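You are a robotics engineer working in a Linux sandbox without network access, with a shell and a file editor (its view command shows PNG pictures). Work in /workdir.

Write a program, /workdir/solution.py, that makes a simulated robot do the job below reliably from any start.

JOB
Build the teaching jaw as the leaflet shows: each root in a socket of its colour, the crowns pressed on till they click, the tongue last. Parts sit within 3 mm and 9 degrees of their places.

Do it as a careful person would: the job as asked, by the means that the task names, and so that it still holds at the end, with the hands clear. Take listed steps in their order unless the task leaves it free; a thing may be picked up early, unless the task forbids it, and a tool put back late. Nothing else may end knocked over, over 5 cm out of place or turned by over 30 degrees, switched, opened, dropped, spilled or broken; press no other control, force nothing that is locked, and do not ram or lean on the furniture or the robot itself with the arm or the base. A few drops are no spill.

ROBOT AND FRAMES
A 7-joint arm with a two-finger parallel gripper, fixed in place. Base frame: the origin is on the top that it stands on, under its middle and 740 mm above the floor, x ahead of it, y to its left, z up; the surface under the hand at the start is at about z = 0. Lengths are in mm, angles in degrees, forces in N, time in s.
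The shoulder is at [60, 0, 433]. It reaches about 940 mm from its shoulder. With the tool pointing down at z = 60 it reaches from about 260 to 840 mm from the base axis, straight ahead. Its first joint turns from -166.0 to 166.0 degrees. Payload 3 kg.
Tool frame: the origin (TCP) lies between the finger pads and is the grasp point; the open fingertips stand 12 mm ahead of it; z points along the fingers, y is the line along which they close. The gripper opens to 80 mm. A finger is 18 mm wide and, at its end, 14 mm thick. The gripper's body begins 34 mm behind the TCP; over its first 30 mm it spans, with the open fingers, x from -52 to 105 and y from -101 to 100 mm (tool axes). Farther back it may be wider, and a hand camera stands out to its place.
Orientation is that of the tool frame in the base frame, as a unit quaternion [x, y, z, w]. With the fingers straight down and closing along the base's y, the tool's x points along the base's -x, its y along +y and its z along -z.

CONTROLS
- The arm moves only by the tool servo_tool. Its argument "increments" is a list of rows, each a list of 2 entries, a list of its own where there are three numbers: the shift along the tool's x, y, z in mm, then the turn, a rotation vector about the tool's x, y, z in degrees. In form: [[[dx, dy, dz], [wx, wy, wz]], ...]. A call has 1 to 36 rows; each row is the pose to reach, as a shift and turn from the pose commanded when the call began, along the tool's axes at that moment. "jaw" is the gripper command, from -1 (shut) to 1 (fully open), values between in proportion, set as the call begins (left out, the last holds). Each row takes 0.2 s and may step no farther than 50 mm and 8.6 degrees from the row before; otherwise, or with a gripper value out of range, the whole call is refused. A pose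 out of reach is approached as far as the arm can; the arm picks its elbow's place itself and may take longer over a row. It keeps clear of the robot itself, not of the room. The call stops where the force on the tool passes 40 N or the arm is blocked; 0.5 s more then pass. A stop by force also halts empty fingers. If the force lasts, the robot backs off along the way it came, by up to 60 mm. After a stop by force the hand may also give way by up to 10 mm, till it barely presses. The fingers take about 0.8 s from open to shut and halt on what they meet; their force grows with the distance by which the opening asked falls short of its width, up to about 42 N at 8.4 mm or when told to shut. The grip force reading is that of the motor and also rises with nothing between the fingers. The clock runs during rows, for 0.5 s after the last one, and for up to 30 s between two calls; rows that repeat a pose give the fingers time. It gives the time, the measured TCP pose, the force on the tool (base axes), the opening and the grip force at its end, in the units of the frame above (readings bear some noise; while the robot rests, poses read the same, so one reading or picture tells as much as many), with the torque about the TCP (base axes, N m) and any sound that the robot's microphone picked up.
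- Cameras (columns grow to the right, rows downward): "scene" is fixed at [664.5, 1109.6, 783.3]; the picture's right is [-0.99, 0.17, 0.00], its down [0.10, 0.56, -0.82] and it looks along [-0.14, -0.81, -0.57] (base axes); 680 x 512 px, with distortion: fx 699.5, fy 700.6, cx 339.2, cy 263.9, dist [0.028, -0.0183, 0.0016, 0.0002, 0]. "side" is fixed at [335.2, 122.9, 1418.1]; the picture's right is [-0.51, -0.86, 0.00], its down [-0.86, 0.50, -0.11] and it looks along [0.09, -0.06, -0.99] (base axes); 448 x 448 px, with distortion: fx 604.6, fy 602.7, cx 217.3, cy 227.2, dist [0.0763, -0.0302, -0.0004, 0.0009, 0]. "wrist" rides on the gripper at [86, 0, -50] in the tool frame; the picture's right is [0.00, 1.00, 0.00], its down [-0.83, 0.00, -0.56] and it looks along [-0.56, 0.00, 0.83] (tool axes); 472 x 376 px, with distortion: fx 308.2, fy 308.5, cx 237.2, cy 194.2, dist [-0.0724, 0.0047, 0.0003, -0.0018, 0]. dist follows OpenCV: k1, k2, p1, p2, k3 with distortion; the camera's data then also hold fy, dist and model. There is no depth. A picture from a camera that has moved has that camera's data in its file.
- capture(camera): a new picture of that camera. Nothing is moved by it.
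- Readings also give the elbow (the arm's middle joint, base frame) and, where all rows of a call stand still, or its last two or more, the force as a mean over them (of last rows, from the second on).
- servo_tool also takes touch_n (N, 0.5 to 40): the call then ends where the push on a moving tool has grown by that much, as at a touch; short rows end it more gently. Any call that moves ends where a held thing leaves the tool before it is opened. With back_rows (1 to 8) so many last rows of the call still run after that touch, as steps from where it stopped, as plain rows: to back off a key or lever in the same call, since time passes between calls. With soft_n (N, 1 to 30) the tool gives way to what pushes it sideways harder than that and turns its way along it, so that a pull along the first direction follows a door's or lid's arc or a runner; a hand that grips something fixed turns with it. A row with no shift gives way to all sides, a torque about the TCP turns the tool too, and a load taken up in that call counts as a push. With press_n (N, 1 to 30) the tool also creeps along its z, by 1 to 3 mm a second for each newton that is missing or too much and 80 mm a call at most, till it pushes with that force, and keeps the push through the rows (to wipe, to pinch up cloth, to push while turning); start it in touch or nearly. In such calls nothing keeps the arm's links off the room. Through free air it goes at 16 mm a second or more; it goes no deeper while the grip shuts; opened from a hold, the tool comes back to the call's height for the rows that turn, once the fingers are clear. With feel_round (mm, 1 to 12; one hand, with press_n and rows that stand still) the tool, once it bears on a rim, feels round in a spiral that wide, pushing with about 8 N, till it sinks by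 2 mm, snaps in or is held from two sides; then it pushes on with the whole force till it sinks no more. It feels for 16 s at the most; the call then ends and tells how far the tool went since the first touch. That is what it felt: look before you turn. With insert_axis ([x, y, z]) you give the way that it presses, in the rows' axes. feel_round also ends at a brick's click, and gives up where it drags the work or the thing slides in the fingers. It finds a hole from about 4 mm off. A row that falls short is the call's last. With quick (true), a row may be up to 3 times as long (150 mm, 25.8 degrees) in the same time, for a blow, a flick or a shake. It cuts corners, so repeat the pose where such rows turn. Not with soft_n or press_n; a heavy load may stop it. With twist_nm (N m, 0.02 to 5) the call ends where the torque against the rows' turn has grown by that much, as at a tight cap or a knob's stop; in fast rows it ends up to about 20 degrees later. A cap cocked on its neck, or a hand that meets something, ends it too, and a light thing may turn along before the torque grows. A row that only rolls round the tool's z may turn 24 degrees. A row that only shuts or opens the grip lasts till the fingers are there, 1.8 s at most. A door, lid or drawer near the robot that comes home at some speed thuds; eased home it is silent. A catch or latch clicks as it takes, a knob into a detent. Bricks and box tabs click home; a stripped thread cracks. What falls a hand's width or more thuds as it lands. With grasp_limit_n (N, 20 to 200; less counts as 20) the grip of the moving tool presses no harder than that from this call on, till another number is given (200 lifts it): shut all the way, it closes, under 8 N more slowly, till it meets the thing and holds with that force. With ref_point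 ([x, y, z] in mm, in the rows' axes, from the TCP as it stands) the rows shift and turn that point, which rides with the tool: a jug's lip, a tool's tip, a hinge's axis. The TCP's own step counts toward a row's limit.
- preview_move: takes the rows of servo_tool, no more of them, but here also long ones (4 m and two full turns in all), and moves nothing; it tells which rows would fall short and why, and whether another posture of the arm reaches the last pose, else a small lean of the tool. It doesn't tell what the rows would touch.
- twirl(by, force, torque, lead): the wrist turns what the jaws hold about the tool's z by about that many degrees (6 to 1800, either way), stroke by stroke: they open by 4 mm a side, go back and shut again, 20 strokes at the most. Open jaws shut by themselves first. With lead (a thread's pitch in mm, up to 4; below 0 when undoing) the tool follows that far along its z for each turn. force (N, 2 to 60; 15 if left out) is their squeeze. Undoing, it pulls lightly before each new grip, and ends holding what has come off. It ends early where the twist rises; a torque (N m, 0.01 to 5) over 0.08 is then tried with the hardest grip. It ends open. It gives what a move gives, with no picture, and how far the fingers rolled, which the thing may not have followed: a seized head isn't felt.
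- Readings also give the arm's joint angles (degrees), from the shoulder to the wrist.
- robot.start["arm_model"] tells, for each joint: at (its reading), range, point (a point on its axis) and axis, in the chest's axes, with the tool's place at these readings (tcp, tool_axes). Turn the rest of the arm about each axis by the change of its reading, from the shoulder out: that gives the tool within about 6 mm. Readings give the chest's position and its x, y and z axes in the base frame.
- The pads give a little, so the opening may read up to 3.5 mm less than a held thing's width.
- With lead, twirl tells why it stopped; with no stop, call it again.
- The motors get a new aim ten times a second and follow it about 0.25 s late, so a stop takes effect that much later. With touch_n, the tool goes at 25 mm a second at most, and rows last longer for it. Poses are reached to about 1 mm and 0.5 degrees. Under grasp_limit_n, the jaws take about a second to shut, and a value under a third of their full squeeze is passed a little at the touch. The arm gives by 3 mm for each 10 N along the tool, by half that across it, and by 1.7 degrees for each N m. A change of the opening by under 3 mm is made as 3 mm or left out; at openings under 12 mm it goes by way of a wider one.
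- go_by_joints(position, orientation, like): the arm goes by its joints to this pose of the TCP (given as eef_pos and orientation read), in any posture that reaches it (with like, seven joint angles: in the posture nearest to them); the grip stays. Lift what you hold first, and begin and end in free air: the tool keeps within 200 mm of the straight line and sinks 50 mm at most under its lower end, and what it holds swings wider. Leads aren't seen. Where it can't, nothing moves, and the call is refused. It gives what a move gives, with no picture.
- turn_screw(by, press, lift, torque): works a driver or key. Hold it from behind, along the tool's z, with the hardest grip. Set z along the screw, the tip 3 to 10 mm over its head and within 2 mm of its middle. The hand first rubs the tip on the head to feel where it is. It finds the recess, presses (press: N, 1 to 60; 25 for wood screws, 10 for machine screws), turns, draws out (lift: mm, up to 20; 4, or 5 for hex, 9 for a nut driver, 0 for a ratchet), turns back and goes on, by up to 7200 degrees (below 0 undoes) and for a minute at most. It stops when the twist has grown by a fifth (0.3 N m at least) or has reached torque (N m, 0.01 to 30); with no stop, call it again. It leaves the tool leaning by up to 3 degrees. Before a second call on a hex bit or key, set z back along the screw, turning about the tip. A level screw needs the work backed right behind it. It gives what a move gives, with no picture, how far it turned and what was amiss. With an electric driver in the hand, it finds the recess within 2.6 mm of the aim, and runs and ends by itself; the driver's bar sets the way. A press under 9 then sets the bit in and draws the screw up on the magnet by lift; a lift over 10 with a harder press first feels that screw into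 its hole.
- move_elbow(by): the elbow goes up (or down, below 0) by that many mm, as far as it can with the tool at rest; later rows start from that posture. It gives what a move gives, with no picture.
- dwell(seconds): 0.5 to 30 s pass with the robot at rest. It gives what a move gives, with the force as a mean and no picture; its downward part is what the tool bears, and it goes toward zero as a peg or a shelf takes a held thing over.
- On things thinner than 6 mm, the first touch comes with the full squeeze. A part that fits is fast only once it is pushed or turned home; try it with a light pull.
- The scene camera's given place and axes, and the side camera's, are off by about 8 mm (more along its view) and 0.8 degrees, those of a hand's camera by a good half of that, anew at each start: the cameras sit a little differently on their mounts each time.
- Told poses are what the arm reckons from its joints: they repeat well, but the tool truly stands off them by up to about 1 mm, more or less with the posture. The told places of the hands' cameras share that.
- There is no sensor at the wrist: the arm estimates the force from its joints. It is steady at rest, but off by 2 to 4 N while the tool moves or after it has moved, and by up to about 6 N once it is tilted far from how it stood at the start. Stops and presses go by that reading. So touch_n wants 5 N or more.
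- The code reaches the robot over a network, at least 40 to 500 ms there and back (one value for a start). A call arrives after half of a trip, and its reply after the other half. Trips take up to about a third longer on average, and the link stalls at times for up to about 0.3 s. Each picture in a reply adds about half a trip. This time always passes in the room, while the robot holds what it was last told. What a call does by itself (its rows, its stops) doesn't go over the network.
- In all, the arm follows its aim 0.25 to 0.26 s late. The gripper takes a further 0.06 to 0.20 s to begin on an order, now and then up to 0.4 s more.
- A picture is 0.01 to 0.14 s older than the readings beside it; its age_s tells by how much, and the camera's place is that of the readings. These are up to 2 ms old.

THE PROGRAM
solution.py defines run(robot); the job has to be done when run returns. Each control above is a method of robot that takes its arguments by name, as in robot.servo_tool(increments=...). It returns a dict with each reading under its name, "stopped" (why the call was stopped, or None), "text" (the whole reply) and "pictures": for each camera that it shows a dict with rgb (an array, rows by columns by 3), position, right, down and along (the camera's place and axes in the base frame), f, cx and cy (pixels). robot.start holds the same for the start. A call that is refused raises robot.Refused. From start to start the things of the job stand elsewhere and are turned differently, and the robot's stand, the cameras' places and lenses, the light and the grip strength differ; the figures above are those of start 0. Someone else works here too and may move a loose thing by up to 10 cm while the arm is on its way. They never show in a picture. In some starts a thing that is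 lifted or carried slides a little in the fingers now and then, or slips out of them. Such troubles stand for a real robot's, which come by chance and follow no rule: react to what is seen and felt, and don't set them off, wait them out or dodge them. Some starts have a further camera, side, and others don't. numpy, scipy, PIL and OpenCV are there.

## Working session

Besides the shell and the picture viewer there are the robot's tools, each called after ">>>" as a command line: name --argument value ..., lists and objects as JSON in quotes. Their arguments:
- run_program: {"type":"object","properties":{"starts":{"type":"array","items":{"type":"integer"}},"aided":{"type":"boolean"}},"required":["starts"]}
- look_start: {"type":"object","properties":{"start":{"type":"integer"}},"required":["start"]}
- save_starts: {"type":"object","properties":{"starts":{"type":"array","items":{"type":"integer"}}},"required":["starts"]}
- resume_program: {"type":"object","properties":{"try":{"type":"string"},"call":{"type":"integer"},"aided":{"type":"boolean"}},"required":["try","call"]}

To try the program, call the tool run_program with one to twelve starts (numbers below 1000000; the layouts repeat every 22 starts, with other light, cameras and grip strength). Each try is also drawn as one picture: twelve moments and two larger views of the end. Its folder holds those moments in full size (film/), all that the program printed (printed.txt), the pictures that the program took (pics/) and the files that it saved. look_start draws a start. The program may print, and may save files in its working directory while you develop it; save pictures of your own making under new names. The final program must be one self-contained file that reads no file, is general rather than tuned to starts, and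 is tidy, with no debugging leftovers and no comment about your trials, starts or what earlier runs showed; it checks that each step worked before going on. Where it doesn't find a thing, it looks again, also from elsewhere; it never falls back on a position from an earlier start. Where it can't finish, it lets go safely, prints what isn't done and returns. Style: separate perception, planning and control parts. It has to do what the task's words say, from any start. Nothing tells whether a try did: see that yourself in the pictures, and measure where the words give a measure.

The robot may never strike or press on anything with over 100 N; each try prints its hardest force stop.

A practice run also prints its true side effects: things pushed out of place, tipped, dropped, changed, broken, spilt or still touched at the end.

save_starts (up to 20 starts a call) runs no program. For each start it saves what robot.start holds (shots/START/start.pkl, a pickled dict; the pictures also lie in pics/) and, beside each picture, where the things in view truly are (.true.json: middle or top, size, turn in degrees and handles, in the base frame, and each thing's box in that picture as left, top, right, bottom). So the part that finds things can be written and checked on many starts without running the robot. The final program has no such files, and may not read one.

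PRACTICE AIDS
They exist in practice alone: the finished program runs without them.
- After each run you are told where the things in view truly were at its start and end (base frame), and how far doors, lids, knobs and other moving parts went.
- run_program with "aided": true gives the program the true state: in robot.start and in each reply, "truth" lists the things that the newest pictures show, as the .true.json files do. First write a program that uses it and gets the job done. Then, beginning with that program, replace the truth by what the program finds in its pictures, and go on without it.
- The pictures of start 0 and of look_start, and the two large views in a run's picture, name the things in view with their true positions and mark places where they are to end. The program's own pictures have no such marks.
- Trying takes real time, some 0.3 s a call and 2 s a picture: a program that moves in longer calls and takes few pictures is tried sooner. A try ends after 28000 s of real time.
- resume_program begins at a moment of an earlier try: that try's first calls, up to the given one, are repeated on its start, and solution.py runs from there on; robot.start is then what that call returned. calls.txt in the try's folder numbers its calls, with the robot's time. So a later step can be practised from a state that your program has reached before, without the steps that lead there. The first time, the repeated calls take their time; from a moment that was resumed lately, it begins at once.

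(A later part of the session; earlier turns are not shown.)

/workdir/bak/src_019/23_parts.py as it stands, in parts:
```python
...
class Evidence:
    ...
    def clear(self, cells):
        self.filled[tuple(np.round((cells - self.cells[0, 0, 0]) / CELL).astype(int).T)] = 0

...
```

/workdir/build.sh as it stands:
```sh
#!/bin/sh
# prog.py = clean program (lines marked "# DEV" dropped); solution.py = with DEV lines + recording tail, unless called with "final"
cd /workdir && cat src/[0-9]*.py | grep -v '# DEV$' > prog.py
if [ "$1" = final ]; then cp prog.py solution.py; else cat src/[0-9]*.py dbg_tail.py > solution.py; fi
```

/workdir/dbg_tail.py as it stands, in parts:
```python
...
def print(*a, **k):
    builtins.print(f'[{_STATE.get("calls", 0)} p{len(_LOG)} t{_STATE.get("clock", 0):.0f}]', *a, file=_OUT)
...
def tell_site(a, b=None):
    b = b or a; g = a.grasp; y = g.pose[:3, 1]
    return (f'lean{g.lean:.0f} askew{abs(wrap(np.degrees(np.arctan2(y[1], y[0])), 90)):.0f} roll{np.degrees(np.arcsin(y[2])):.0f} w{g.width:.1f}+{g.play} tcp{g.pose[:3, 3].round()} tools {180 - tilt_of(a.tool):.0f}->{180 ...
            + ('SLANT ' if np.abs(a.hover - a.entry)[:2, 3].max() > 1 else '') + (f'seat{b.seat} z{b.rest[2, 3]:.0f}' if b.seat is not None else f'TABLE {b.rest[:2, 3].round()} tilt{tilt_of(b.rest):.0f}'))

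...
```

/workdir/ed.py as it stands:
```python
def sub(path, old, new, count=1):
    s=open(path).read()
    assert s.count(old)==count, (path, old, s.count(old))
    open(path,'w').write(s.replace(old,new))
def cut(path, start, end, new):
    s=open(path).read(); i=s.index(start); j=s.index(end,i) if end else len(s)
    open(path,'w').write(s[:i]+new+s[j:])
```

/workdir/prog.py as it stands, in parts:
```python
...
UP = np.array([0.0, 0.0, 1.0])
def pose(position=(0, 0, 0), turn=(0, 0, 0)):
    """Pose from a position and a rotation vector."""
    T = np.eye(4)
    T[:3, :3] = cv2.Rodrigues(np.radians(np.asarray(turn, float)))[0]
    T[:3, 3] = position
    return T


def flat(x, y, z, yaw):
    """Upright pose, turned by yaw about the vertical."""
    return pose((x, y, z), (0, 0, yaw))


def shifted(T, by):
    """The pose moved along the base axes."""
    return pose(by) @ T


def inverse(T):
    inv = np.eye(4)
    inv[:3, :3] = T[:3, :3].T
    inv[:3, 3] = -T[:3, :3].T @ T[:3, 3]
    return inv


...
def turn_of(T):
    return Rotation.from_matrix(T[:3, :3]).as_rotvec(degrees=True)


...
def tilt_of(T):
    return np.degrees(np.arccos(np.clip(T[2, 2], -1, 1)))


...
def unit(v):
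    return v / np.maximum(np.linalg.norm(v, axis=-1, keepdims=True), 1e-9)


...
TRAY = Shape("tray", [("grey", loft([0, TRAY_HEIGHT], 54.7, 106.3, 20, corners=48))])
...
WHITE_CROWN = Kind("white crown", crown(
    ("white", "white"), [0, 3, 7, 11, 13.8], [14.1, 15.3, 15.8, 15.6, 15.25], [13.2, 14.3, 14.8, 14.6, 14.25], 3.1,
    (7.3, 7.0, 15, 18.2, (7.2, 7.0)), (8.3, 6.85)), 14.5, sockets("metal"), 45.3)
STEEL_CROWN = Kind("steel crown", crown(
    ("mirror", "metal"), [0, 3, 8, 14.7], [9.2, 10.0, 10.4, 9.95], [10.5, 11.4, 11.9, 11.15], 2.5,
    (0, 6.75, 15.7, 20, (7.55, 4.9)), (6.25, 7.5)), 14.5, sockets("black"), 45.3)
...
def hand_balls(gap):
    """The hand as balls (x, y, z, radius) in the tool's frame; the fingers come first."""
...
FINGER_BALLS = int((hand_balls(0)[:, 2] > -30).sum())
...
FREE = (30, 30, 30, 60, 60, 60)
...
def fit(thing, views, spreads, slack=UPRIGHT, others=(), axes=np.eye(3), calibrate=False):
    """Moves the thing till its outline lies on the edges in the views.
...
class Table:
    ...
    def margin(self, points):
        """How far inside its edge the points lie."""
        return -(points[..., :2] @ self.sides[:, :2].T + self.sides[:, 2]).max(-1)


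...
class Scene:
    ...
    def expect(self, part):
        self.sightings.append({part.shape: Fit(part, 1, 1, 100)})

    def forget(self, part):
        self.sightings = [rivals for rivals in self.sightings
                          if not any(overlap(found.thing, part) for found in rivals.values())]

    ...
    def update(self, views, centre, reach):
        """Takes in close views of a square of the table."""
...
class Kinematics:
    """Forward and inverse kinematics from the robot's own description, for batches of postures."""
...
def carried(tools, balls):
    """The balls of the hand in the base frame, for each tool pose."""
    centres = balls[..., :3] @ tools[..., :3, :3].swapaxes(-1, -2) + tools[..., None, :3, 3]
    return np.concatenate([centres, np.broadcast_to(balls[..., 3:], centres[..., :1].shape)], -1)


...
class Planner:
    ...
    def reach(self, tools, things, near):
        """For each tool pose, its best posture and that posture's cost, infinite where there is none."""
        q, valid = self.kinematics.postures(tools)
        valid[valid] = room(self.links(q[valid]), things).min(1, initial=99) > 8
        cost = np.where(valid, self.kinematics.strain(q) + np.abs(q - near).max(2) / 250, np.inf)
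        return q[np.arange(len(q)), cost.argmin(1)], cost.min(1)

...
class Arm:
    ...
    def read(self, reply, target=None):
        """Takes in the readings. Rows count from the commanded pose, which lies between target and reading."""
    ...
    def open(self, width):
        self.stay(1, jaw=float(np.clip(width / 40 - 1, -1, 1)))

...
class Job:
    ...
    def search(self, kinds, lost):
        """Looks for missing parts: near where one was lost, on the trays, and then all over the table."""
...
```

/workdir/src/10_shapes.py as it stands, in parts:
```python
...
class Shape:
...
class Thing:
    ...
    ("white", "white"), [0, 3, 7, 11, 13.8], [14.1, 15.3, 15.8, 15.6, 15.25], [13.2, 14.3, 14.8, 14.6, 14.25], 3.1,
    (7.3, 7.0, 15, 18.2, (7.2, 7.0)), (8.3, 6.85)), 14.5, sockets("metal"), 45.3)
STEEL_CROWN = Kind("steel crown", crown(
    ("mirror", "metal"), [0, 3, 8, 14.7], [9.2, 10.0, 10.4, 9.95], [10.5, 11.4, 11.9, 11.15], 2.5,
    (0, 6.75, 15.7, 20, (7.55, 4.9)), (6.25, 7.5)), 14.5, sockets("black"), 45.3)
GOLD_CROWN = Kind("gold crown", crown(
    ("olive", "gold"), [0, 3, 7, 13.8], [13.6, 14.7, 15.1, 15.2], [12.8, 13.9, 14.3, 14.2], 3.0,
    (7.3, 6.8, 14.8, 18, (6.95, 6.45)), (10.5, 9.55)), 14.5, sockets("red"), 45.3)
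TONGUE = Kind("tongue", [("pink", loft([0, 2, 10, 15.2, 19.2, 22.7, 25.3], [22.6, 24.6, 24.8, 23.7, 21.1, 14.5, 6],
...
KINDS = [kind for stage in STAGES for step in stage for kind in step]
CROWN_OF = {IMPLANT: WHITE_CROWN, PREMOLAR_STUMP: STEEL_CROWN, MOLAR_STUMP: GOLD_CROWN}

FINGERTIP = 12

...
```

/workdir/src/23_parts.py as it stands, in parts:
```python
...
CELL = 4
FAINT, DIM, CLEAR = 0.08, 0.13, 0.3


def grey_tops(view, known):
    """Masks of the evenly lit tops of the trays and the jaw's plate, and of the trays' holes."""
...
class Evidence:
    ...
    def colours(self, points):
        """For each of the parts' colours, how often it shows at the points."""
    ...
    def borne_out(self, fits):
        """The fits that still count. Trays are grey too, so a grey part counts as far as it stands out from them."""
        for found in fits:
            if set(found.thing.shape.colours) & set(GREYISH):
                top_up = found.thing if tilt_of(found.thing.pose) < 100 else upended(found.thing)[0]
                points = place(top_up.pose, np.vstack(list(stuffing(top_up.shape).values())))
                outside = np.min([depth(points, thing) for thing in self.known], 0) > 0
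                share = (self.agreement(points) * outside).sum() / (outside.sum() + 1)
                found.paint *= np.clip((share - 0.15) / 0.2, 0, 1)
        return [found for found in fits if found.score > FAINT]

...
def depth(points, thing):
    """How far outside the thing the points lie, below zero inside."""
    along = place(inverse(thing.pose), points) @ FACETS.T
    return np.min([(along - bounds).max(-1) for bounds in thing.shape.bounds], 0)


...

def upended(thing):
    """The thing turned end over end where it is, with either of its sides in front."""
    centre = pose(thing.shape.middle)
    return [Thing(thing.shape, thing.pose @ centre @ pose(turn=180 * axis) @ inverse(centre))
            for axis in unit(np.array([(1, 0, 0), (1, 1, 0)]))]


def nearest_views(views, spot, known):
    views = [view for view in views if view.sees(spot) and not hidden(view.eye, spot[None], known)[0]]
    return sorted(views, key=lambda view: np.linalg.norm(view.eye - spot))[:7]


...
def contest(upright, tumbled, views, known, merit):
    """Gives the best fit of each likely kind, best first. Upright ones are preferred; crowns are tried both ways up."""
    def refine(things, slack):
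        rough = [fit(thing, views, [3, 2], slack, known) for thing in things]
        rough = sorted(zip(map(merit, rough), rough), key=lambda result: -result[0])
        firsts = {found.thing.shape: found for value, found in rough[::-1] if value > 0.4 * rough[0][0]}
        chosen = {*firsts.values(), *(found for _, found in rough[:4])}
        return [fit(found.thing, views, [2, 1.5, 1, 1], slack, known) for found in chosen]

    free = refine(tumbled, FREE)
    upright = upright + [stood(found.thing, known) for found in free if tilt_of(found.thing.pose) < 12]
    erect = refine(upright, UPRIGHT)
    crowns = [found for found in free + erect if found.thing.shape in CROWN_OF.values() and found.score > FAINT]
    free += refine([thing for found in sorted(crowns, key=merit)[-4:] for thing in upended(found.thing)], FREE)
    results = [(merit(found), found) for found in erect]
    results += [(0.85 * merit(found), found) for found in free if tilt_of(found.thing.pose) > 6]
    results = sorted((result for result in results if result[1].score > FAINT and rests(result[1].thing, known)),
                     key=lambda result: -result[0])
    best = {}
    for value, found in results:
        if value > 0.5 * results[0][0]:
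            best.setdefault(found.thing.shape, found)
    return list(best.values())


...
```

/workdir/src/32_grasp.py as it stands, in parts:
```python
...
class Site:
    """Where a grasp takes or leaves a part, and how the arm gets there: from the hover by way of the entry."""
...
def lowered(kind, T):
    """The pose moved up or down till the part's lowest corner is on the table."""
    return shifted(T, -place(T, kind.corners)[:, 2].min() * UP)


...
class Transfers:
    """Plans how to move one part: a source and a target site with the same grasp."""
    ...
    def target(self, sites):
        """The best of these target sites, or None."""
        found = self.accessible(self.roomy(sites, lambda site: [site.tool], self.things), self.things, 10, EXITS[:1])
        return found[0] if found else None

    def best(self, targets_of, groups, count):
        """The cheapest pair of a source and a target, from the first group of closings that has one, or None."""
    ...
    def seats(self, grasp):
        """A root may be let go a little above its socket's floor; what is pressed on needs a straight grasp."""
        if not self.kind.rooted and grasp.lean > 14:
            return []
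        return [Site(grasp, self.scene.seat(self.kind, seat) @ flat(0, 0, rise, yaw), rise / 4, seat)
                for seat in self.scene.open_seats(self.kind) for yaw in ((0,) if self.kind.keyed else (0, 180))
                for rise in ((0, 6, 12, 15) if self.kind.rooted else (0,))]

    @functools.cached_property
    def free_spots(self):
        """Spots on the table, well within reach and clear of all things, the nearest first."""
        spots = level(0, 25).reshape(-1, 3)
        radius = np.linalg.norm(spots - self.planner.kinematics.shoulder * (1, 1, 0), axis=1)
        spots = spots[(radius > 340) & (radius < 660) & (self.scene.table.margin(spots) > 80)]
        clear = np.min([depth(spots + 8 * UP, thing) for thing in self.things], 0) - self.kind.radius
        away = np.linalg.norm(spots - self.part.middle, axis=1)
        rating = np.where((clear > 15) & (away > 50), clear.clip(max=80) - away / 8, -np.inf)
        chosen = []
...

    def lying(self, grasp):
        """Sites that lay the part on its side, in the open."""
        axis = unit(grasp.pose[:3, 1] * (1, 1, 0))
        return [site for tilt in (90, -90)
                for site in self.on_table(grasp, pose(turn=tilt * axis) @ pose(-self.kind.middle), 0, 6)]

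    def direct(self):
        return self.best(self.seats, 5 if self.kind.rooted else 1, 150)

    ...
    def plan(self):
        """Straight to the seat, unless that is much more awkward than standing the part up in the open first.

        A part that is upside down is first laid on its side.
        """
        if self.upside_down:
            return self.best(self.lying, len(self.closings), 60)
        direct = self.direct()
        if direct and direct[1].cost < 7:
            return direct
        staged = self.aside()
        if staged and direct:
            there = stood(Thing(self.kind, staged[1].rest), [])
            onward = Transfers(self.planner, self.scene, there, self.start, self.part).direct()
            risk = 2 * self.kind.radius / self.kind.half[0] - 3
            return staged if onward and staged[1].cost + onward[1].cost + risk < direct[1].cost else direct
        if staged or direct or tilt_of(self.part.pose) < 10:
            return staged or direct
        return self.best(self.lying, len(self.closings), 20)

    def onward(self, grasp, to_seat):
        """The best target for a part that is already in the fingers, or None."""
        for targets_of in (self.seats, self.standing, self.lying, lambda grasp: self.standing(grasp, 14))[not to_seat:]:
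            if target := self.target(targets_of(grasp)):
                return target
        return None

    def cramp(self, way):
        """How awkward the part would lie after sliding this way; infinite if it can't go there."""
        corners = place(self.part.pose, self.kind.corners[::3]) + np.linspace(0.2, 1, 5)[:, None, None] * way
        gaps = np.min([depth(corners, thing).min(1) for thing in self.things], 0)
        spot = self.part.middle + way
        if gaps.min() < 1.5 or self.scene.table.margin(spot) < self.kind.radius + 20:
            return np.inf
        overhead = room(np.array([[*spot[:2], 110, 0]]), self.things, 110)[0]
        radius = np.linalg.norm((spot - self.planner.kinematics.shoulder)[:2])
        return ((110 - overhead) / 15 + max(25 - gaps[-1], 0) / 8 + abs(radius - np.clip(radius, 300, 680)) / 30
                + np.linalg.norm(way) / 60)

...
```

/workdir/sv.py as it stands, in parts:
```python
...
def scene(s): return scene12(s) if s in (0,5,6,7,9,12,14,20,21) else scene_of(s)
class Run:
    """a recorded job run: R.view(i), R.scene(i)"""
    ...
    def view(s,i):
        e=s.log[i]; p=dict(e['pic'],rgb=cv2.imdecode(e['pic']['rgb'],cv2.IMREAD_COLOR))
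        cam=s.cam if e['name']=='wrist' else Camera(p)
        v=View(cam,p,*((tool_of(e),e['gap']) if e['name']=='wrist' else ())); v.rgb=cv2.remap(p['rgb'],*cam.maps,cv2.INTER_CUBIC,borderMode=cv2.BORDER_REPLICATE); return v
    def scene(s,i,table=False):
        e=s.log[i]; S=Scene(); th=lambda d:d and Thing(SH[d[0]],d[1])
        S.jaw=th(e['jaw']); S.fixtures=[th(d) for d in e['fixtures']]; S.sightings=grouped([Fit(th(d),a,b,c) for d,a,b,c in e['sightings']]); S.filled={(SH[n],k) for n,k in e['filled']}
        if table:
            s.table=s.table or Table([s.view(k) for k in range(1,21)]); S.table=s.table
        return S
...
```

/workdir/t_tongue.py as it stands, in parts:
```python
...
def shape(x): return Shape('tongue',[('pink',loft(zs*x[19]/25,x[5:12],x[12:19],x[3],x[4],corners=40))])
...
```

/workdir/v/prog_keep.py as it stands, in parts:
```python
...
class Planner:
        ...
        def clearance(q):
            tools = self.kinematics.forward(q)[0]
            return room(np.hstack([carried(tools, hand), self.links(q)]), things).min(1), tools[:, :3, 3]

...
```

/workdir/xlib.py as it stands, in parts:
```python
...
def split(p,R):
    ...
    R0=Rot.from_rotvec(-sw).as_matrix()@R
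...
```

View /workdir/v/a.png

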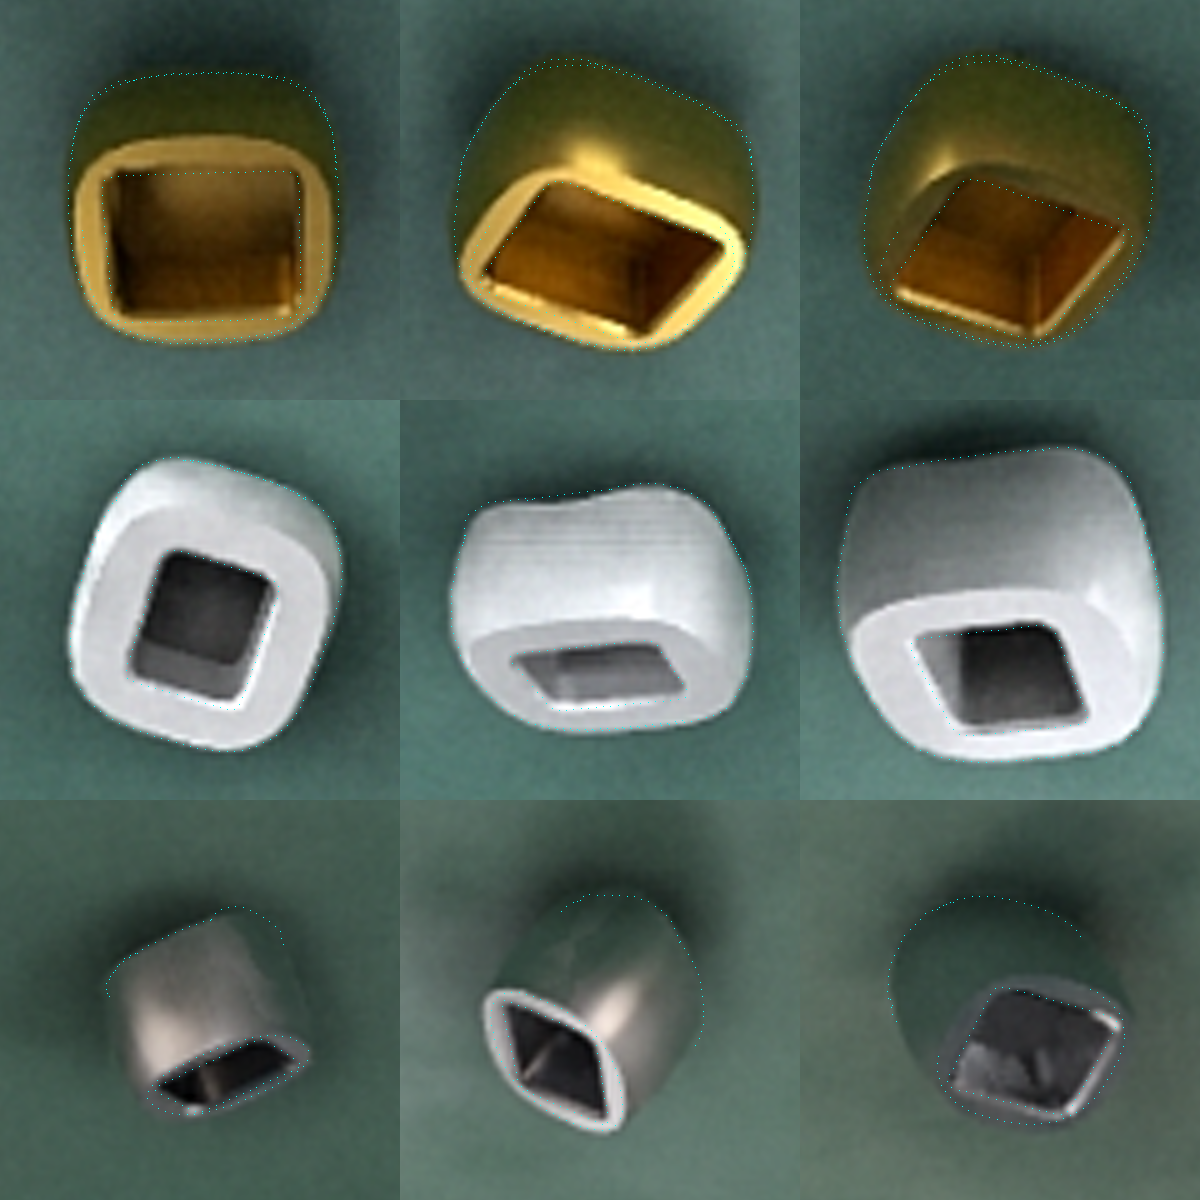

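```bash
cd /workdir; export OMP_NUM_THREADS=1; cat > t_ed.py <<'E'
from ed import *
sub('src/10_shapes.py', '(8.3, 6.85))', '(7.85, 6.4))')
sub('src/10_shapes.py', '(6.25, 7.5))', '(5.8, 7.05))')
sub('src/10_shapes.py', '(10.5, 9.55))', '(10.05, 9.1))')
sub('src/10_shapes.py', '''MOLAR_STUMP: GOLD_CROWN}
''', '''MOLAR_STUMP: GOLD_CROWN}
MOUTHS = {kind: Shape("mouth", [("hollow", kind.pieces[kind.colours.index("hollow")])]) for kind in CROWN_OF.values()}
''')
cut('src/23_parts.py', 'def upended(thing):', 'def nearest_views(', '''def turned(thing, turn):
    """The thing turned about its middle, by a turn in its own frame."""
    centre = pose(thing.shape.middle)
    return Thing(thing.shape, thing.pose @ centre @ turn @ inverse(centre))


def overturned(found):
    """Other ways up that a crown may be: end over end and, where the fit is poor, on its side."""
    turns = [flat(0, 0, 0, yaw) @ UPENDED for yaw in (0, 90)]
    if found.score < CLEAR:
        level = pose(turn=-turn_of(found.thing.pose))
        turns += [level @ flat(0, 0, 0, heading) @ pose(turn=(0, 90, 0)) @ flat(0, 0, 0, roll)
                  for heading in range(0, 360, 30) for roll in (0, 90)]
    return [turned(found.thing, turn) for turn in turns]


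def gaping(thing, views, known):
    """How plainly the mouth of a crown's hollow shows where this pose puts it, from 0 to 1."""
    views = [view for view in views if unit(thing.middle - view.eye) @ thing.pose[:3, 2] > 0.25]
    if thing.shape not in MOUTHS or not views:
        return 0
    mouth = fit(Thing(MOUTHS[thing.shape], thing.pose), views, [1.2, 0.8], (0.5, 0.5, 0.5, 2, 2, 2), known)
    print("gape", thing.shape.name, round(tilt_of(thing.pose)), f"{mouth.support:.2f} {mouth.paint:.2f} {mouth.count} {mouth.score:.2f}") if GAPE else 0  # DEV
    return np.clip((mouth.score - 0.2) / 0.15, 0, 1)


''')
sub('src/23_parts.py', "FAINT, DIM, CLEAR = 0.08, 0.13, 0.3\n", "FAINT, DIM, CLEAR = 0.08, 0.13, 0.3\nUPENDED = pose(turn=(180, 0, 0))\nGAPE = 0  # DEV\n")
sub('src/23_parts.py', "upended(found.thing)[0]", "turned(found.thing, UPENDED)")
cut('src/23_parts.py', '    crowns = [found for found in free + erect', '    results = sorted((result', '''    crowns = {found.thing.shape: found for found in sorted(free + erect, key=merit)
              if found.thing.shape in MOUTHS and found.score > FAINT}
    free += refine([thing for found in crowns.values() for thing in overturned(found)], FREE)
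    results = [(merit(found), found) for found in erect]
    results += [(merit(found) * (0.85 + gaping(found.thing, views, known)), found)
                for found in free if tilt_of(found.thing.pose) > 6]
''')
E
python t_ed.py; ./build.sh; cat > t_crown.py <<'E'
"""replays the close-ups of crowns"""
from sv import *
import re, prog
rec=[]
def gaping(thing, views, known):
    views = [view for view in views if unit(thing.middle - view.eye) @ thing.pose[:3, 2] > 0.25]
    if thing.shape not in MOUTHS or not views: return 0
    m = fit(Thing(MOUTHS[thing.shape], thing.pose), views, [1.2, 0.8], (0.5, 0.5, 0.5, 2, 2, 2), known); rec.append((m.score,m.support,m.paint,m.count,tilt_of(thing.pose)))
    return old(thing,views,known)
old=prog.gaping; prog.gaping=gaping
for name in sys.argv[1:]:
    R=Run(name); n=0
    for l in open(f'runs/{name}/out.txt'):
        m=re.search(r' p(\d+) t\d+\] (\w+ crown) \[([^\]]+)\] yaw \S+ tilt (\d+)',l)
        if not m or n>8: continue
        n+=1; p=int(m.group(1)); c=np.array(m.group(3).split(),float); idx=range(p-3,p)
        S=R.scene(p-3,True); V=[R.view(i) for i in idx]; rec.clear(); t=time.time(); S.update(V,c,70)
        f=min(S.believed,key=lambda f:np.linalg.norm(f.thing.middle-c))
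        print(name[4:],p,m.group(2)[:5],'was',m.group(4),'->',f.thing.shape.name[:5],f'tilt{tilt_of(f.thing.pose):.0f} {f.score:.2f} d{np.linalg.norm(f.thing.middle-c):.0f} {time.time()-t:.0f}s','mouth',np.round(max(rec,default=0),2)); sys.stdout.flush()
E
(python t_crown.py 020_start52 019_start46 019_start31 019_start32 019_start42 019_start43 > v/s1.txt 2>&1 &); timeout 550 python t_crown.py 019_start44 019_start45 019_start47 019_start49 019_start50 018_start28 018_start35 018_start27 > v/s2.txt 2>&1; sleep 20; cat v/s1.txt v/s2.txt | tr -s ' '
```

```text
start52 62 white was 0 -> white tilt0 0.46 d0 3s mouth [ 0.21 0.5 0.91 34. 92.64]
start52 70 steel was 0 -> steel tilt0 0.35 d0 11s mouth [ 0.26 0.43 0.96 69. 83.48]
start52 78 gold was 0 -> gold tilt0 0.50 d0 2s mouth [ 0.26 0.37 0.87 170. 177.77]
start52 90 steel was 0 -> steel tilt88 0.11 d2 7s mouth [ 0.38 0.68 0.89 68. 87.9 ]
start52 98 gold was 0 -> gold tilt177 0.35 d0 6s mouth [ 0.42 0.65 0.8 171. 176.85]
start52 110 gold was 0 -> gold tilt178 0.30 d1 5s mouth [ 0.39 0.69 0.7 166. 177.67]
start52 121 gold was 0 -> gold tilt179 0.35 d1 5s mouth [ 0.45 0.72 0.76 179. 178.76]
start52 136 gold was 0 -> gold tilt179 0.35 d1 4s mouth [ 0.45 0.72 0.78 168. 179.46]
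start52 143 gold was 0 -> gold tilt177 0.34 d1 6s mouth [ 0.45 0.71 0.78 179. 177.06]
start46 169 white was 0 -> white tilt0 0.35 d0 2s mouth [ 0.18 0.38 0.93 41. 80.03]
start46 175 steel was 0 -> steel tilt0 0.35 d0 4s mouth [ 0.22 0.3 0.93 168. 176.66]
start46 183 steel was 84 -> steel tilt151 0.24 d8 2s mouth [ 0.38 0.6 0.94 80. 150.73]
start46 188 steel was 0 -> steel tilt138 0.20 d3 2s mouth [ 0.29 0.47 0.95 79. 137.85]
start46 206 gold was 0 -> gold tilt0 0.50 d0 2s mouth [ 0.23 0.42 0.9 61. 65.12]
start31 144 steel was 0 -> steel tilt0 0.34 d0 6s mouth [ 0.21 0.42 0.89 50. 146.46]
start31 150 gold was 0 -> gold tilt0 0.51 d0 1s mouth [ 0.24 0.31 0.97 157. 179.1 ]
start31 156 white was 0 -> white tilt0 0.48 d0 2s mouth [ 0.03 0.11 0.48 56. 88.12]
start31 161 white was 0 -> white tilt0 0.40 d0 5s mouth [ 0.11 0.21 0.78 69. 64.19]
start32 151 gold was 0 -> gold tilt0 0.44 d0 5s mouth [ 0.22 0.42 0.89 59. 75.43]
start32 157 white was 0 -> white tilt0 0.43 d0 5s mouth [ 0.15 0.29 0.92 54. 88.87]
start32 162 white was 0 -> white tilt0 0.37 d0 2s mouth [ 0.17 0.31 0.76 112. 63.94]
start32 168 steel was 0 -> steel tilt0 0.31 d0 1s mouth [ 0.21 0.5 0.92 33. 40.49]
start42 145 white was 0 -> white tilt0 0.33 d0 7s mouth [ 0.17 0.27 0.84 128. 167.91]
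start44 184 gold was 0 -> gold tilt0 0.42 d0 2s mouth [ 0.22 0.31 0.86 168. 177.86]
start44 190 white was 0 -> white tilt0 0.40 d0 2s mouth [ 0.25 0.41 0.92 77. 144.11]
start44 196 steel was 0 -> steel tilt0 0.24 d0 3s mouth [ 0.2 0.4 0.91 49. 84.28]
start44 201 steel was 0 -> steel tilt0 0.32 d0 1s mouth [ 0.17 0.27 0.85 108. 159.72]
start45 162 gold was 0 -> gold tilt0 0.45 d0 1s mouth [ 0.18 0.26 0.86 164. 175.04]
start45 168 steel was 0 -> steel tilt0 0.33 d0 2s mouth [ 0.1 0.2 0.72 109. 170.97]
start45 174 white was 0 -> white tilt0 0.34 d0 2s mouth [ 0.09 0.16 0.77 92. 89.21]
start47 190 gold was 0 -> gold tilt0 0.44 d0 1s mouth [ 0.2 0.29 0.84 165. 168.52]
start47 196 steel was 0 -> steel tilt0 0.30 d0 4s mouth [ 0.1 0.27 0.71 48. 73.95]
start47 202 white was 0 -> white tilt0 0.31 d0 1s mouth [ 0.17 0.34 0.84 61. 73.09]
start49 144 steel was 0 -> steel tilt0 0.37 d0 3s mouth [ 0.21 0.3 0.87 183. 172.59]
start49 150 gold was 0 -> gold tilt0 0.41 d0 4s mouth [ 0.2 0.28 0.9 163. 178.77]
start49 156 white was 0 -> white tilt0 0.46 d0 1s mouth [ 0.02 0.09 0.41 50. 84.14]
start50 214 steel was 0 -> steel tilt0 0.30 d0 4s mouth [ 0.12 0.23 0.93 57. 84.66]
start50 220 white was 0 -> white tilt0 0.37 d0 4s mouth [ 0.23 0.3 0.96 166. 171.68]
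start50 225 white was 0 -> white tilt0 0.35 d0 4s mouth [ 0.2 0.36 0.92 58. 77.11]
start50 231 gold was 0 -> gold tilt0 0.40 d0 1s mouth [ 0.23 0.32 0.9 167. 170. ]
start50 236 gold was 0 -> gold tilt0 0.43 d0 2s mouth [ 0.19 0.28 0.84 163. 177.54]
start28 132 steel was 0 -> steel tilt0 0.34 d0 3s mouth [ 0.27 0.49 0.91 60. 88.16]
start28 138 white was 0 -> white tilt0 0.38 d0 7s mouth [ 0.24 0.3 0.95 191. 171.8 ]
start28 143 white was 0 -> white tilt0 0.35 d0 2s mouth [ 0.08 0.16 0.71 95. 94. ]
start28 149 gold was 0 -> gold tilt0 0.41 d0 1s mouth [ 0.24 0.32 0.92 167. 173.92]
start28 154 gold was 0 -> gold tilt0 0.43 d0 1s mouth [ 0.18 0.28 0.82 153. 173.85]
start35 163 steel was 0 -> steel tilt0 0.36 d0 4s mouth [ 0.12 0.29 0.9 36. 94.1 ]
start35 169 gold was 0 -> gold tilt0 0.45 d0 2s mouth [ 0.23 0.45 0.91 50. 150.14]
start35 175 white was 0 -> white tilt0 0.37 d0 3s mouth [ 0.05 0.1 0.87 58. 97.08]
start35 180 white was 0 -> white tilt0 0.28 d0 3s mouth [ 0.12 0.26 0.9 42. 107.07]
start27 137 steel was 0 -> steel tilt0 0.37 d0 2s mouth [ 0.27 0.35 0.93 179. 173.08]
start27 143 gold was 0 -> gold tilt0 0.45 d0 4s mouth [ 0.22 0.42 0.94 51. 96.06]
start27 149 white was 0 -> white tilt0 0.48 d0 2s mouth [ 0.08 0.21 0.5 100. 83.54]
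```

```bash
cd /workdir; export OMP_NUM_THREADS=1; cat > t_ed.py <<'E'
from ed import *
sub('src/23_parts.py', '''    print("gape", thing.shape.name, round(tilt_of(thing.pose)), f"{mouth.support:.2f} {mouth.paint:.2f} {mouth.count} {mouth.score:.2f}") if GAPE else 0  # DEV
    return np.clip((mouth.score - 0.2) / 0.15, 0, 1)''', '''    return np.clip((mouth.score - 0.26) / 0.1, 0, 1)''')
sub('src/23_parts.py', "GAPE = 0  # DEV\n", "")
sub('src/23_parts.py', '''    results = [(merit(found), found) for found in erect]
    results += [(merit(found) * (0.85 + gaping(found.thing, views, known)), found)
                for found in free if tilt_of(found.thing.pose) > 6]
''', '''    free = [replace(found, paint=found.paint * (1 + gaping(found.thing, views, known)))
            for found in free if tilt_of(found.thing.pose) > 6]
    results = [(merit(found), found) for found in erect] + [(0.85 * merit(found), found) for found in free]
''')
cut('src/32_grasp.py', '    @functools.cached_property\n    def free_spots', '    def direct(self):', '''    def clearance(self, spots, things):
        """How much room the part would have at these spots; none near the table's edge or the ends of the reach."""
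        radius = np.linalg.norm(spots - self.planner.kinematics.shoulder * (1, 1, 0), axis=1)
        clear = np.min([depth(spots + 8 * UP, thing) for thing in things], 0) - self.kind.radius
        return clear * ((radius > 340) & (radius < 660) & (self.scene.table.margin(spots) > 80))

    @functools.cached_property
    def open_places(self):
        """Places in the open with their costs, the nearest first."""
        spots = level(0, 25).reshape(-1, 3)
        clear, away = self.clearance(spots, self.things), np.linalg.norm(spots - self.part.middle, axis=1)
        rating = np.where((clear > 15) & (away > 50), clear.clip(max=80) - away / 8, -np.inf)
        chosen = []
        while len(chosen) < 4 and rating.max() > -np.inf:
            chosen.append(spots[rating.argmax()])
            rating[np.linalg.norm(spots - chosen[-1], axis=1) < 70] = -np.inf
        return [(flat(*spot, yaw), rank / 4) for rank, spot in enumerate(chosen) for yaw in range(0, 360, 60)]

    @functools.cached_property
    def wall_places(self):
        """Places along the trays' sides with their costs; the x axis of each points at its tray."""
        sides = [(0, TRAY.half[0], along) for along in (-70, -35, 0, 35, 70)] + [(90, TRAY.half[1], 0)]
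        places = []
        for tray in (thing for thing in self.things if thing.shape is TRAY):
            poses = np.array([tray.pose @ flat(0, 0, 0, yaw + half_turn) @ pose((-half - 1.5, along, 0))
                              for yaw, half, along in sides for half_turn in (0, 180)])
            clear = self.clearance(poses[:, :3, 3], [thing for thing in self.things if thing is not tray])
            places += [(T, 30 / gap) for T, gap in zip(poses, clear) if gap > 20]
        return places

    def on_table(self, grasp, attitude, places, fall):
        """Sites with the part in this attitude. Where the hand would meet the table, the part may fall so far."""
        attitude = lowered(self.kind, attitude)
        tool = attitude @ grasp.pose
        balls = carried(tool, hand_balls(round(grasp.width + grasp.play)))
        heights = balls[:, 2] - balls[:, 3]
        rise = max(0, 1.5 - heights[:FINGER_BALLS].min(), 4 - heights[FINGER_BALLS:].min())
        if tool[2, 2] > -0.3 or rise > fall:
            return []
        return [Site(grasp, shifted(T @ attitude, rise * UP), cost + rise) for T, cost in places]

    def standing(self, grasp, fall=0):
        """Sites that stand the part up; a broad one may be let go at a tilt, and rights itself."""
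        tilts = (0,) if self.kind.rooted or grasp.lean < 50 else (0, 15, -15, 30, -30)
        return [replace(site, cost=site.cost + abs(tilt) / 8) for tilt in tilts
                for site in self.on_table(grasp, pose(turn=tilt * grasp.pose[:3, 1]), self.open_places, fall)]

    def lying(self, grasp):
        """Sites that lay the part on its side. A crown would roll on, so its cusps are put against a tray."""
        sites = []
        for tilt in (90, -90):
            attitude = pose(turn=tilt * unit(grasp.pose[:3, 1] * (1, 1, 0)))
            attitude = flat(0, 0, 0, -np.degrees(np.arctan2(attitude[1, 2], attitude[0, 2]))) @ attitude
            if self.kind in MOUTHS:
                sites += self.on_table(grasp, attitude @ pose(-2 * self.kind.half[2] * UP), self.wall_places, 6)
            else:
                sites += self.on_table(grasp, attitude @ pose(-self.kind.middle), self.open_places, 6)
        return sites

''')
cut('src/32_grasp.py', '        if staged or direct or tilt_of(self.part.pose) < 10:', '    def cramp(self, way):', '''        if staged or direct or tilt_of(self.part.pose) < 10:
            return staged or direct
        return self.best(self.dropping if self.kind in MOUTHS else self.lying, len(self.closings), 60)

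    def onward(self, grasp, to_seat):
        """The best target for a part that is already in the fingers, or None."""
        for targets_of in (self.seats, self.standing, self.lying, self.dropping)[not to_seat:]:
            if target := self.target(targets_of(grasp)):
                return target
        return None

''')
sub('src/32_grasp.py', '''    def lying(self, grasp):''', '''    def dropping(self, grasp):
        return self.standing(grasp, 14)

    def lying(self, grasp):''')
E
python t_ed.py; ./build.sh; cat > t_flip.py <<'E'
from sv import *
exec(open('dbg_tail.py').read().split('def tell_site')[1].join(['def tell_site','']))
R=Run('020_start52'); P=Planner(Kinematics(R.L['start']))
for kind in (GOLD_CROWN,WHITE_CROWN,STEEL_CROWN):
  for roll in (0,12,25):
    S=R.scene(98,True); S.sightings=[r for r in S.sightings if not set(r)&set(MOUTHS)]; part=Thing(kind,lowered(kind,flat(311,496,0,20)@pose(turn=(180 if kind is not STEEL_CROWN else 150,0,0)))); S.expect(part)
    for k in range(2):
        t=time.time(); plan=Transfers(P,S,part,np.array(R.log[97]['joints'])).plan()
        if k or not roll: print(kind.name,f'tilt {tilt_of(part.pose):.0f} {time.time()-t:.1f}s', plan and tell_site(*plan)); sys.stdout.flush()
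        if not plan or plan[1].seat is not None: break
        S.forget(part); part=Thing(part.shape,plan[1].rest)
        ax=np.cross(UP,part.pose[:3,2]); c=pose(part.middle); part=Thing(kind,lowered(kind,c@pose(-0*UP,roll*ax)@inverse(c)@part.pose)); S.expect(part)
E
timeout 550 python t_flip.py
```

```text
gold crown tilt 180 1.5s lean127 askew0 roll0 w28.5+9 tcp[11.  0. -2.] tools 53->37 cost17.6 TABLE [557. 395.] tilt90
gold crown tilt 90 5.5s lean60 askew0 roll0 w28.5+9 tcp[ 7.  0. 10.] tools 30->30 cost8.5 TABLE [450. 475.] tilt30
gold crown tilt 102 5.5s lean80 askew0 roll0 w28.5+9 tcp[ 7. -0. 10.] tools 22->50 cost10.3 TABLE [450. 475.] tilt30
gold crown tilt 115 99.7s lean90 askew0 roll6 w28.9+5.5 tcp[7. 0. 6.] tools 25->60 cost27.6 TABLE [450. 475.] tilt30
white crown tilt 180 1.6s lean127 askew0 roll0 w29.5+9 tcp[11.  0. -2.] tools 53->37 cost16.8 TABLE [557. 395.] tilt90
white crown tilt 90 5.8s lean60 askew0 roll0 w29.5+9 tcp[ 7.  0. 10.] tools 30->30 cost8.4 TABLE [450. 475.] tilt30
white crown tilt 102 5.7s lean80 askew0 roll0 w29.5+9 tcp[ 7. -0. 10.] tools 22->50 cost10.2 TABLE [450. 475.] tilt30
white crown tilt 115 99.3s lean90 askew0 roll10 w29.8+5.5 tcp[11.  1.  2.] tools 25->61 cost31.1 TABLE [375. 475.] tilt30
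steel crown tilt 150 1.6s lean105 askew0 roll0 w20.7+9 tcp[-0.  7.  6.] tools 45->15 cost8.3 TABLE [559. 396.] tilt90
steel crown tilt 90 5.8s lean60 askew0 roll0 w20.7+9 tcp[-0.  9. 10.] tools 30->30 cost8.7 TABLE [450. 475.] tilt30
steel crown tilt 102 5.4s lean80 askew0 roll0 w20.7+9 tcp[ 0.  9. 10.] tools 22->50 cost10.4 TABLE [375. 475.] tilt30
steel crown tilt 115 90.7s lean90 askew0 roll6 w21.0+5.5 tcp[-0. 11.  6.] tools 25->60 cost27.8 TABLE [450. 475.] tilt30
```

```bash
cd /workdir && cat build.sh && wc -l src/*.py && ls runs | tail -30
```

```text
#!/bin/sh
# prog.py = clean program (lines marked "# DEV" dropped); solution.py = with DEV lines + recording tail, unless called with "final"
cd /workdir && cat src/[0-9]*.py | grep -v '# DEV$' > prog.py
if [ "$1" = final ]; then cp prog.py solution.py; else cat src/[0-9]*.py dbg_tail.py > solution.py; fi
    85 src/00_head.py
   190 src/10_shapes.py
   152 src/20_view.py
   135 src/21_fit.py
    92 src/22_find.py
   325 src/23_parts.py
   183 src/24_scene.py
    85 src/30_kin.py
   161 src/31_plan.py
   334 src/32_grasp.py
   113 src/40_arm.py
   504 src/50_job.py
  2359 total
015_start35
015_start36
016_start25
016_start35
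017_start25
018_start27
018_start28
018_start31
018_start32
018_start34
018_start35
018_start37
018_start38
018_start39
018_start40
018_start41
018_start42
019_start31
019_start32
019_start42
019_start43
019_start44
019_start45
019_start46
019_start47
019_start48
019_start49
019_start50
019_start51
020_start52
```

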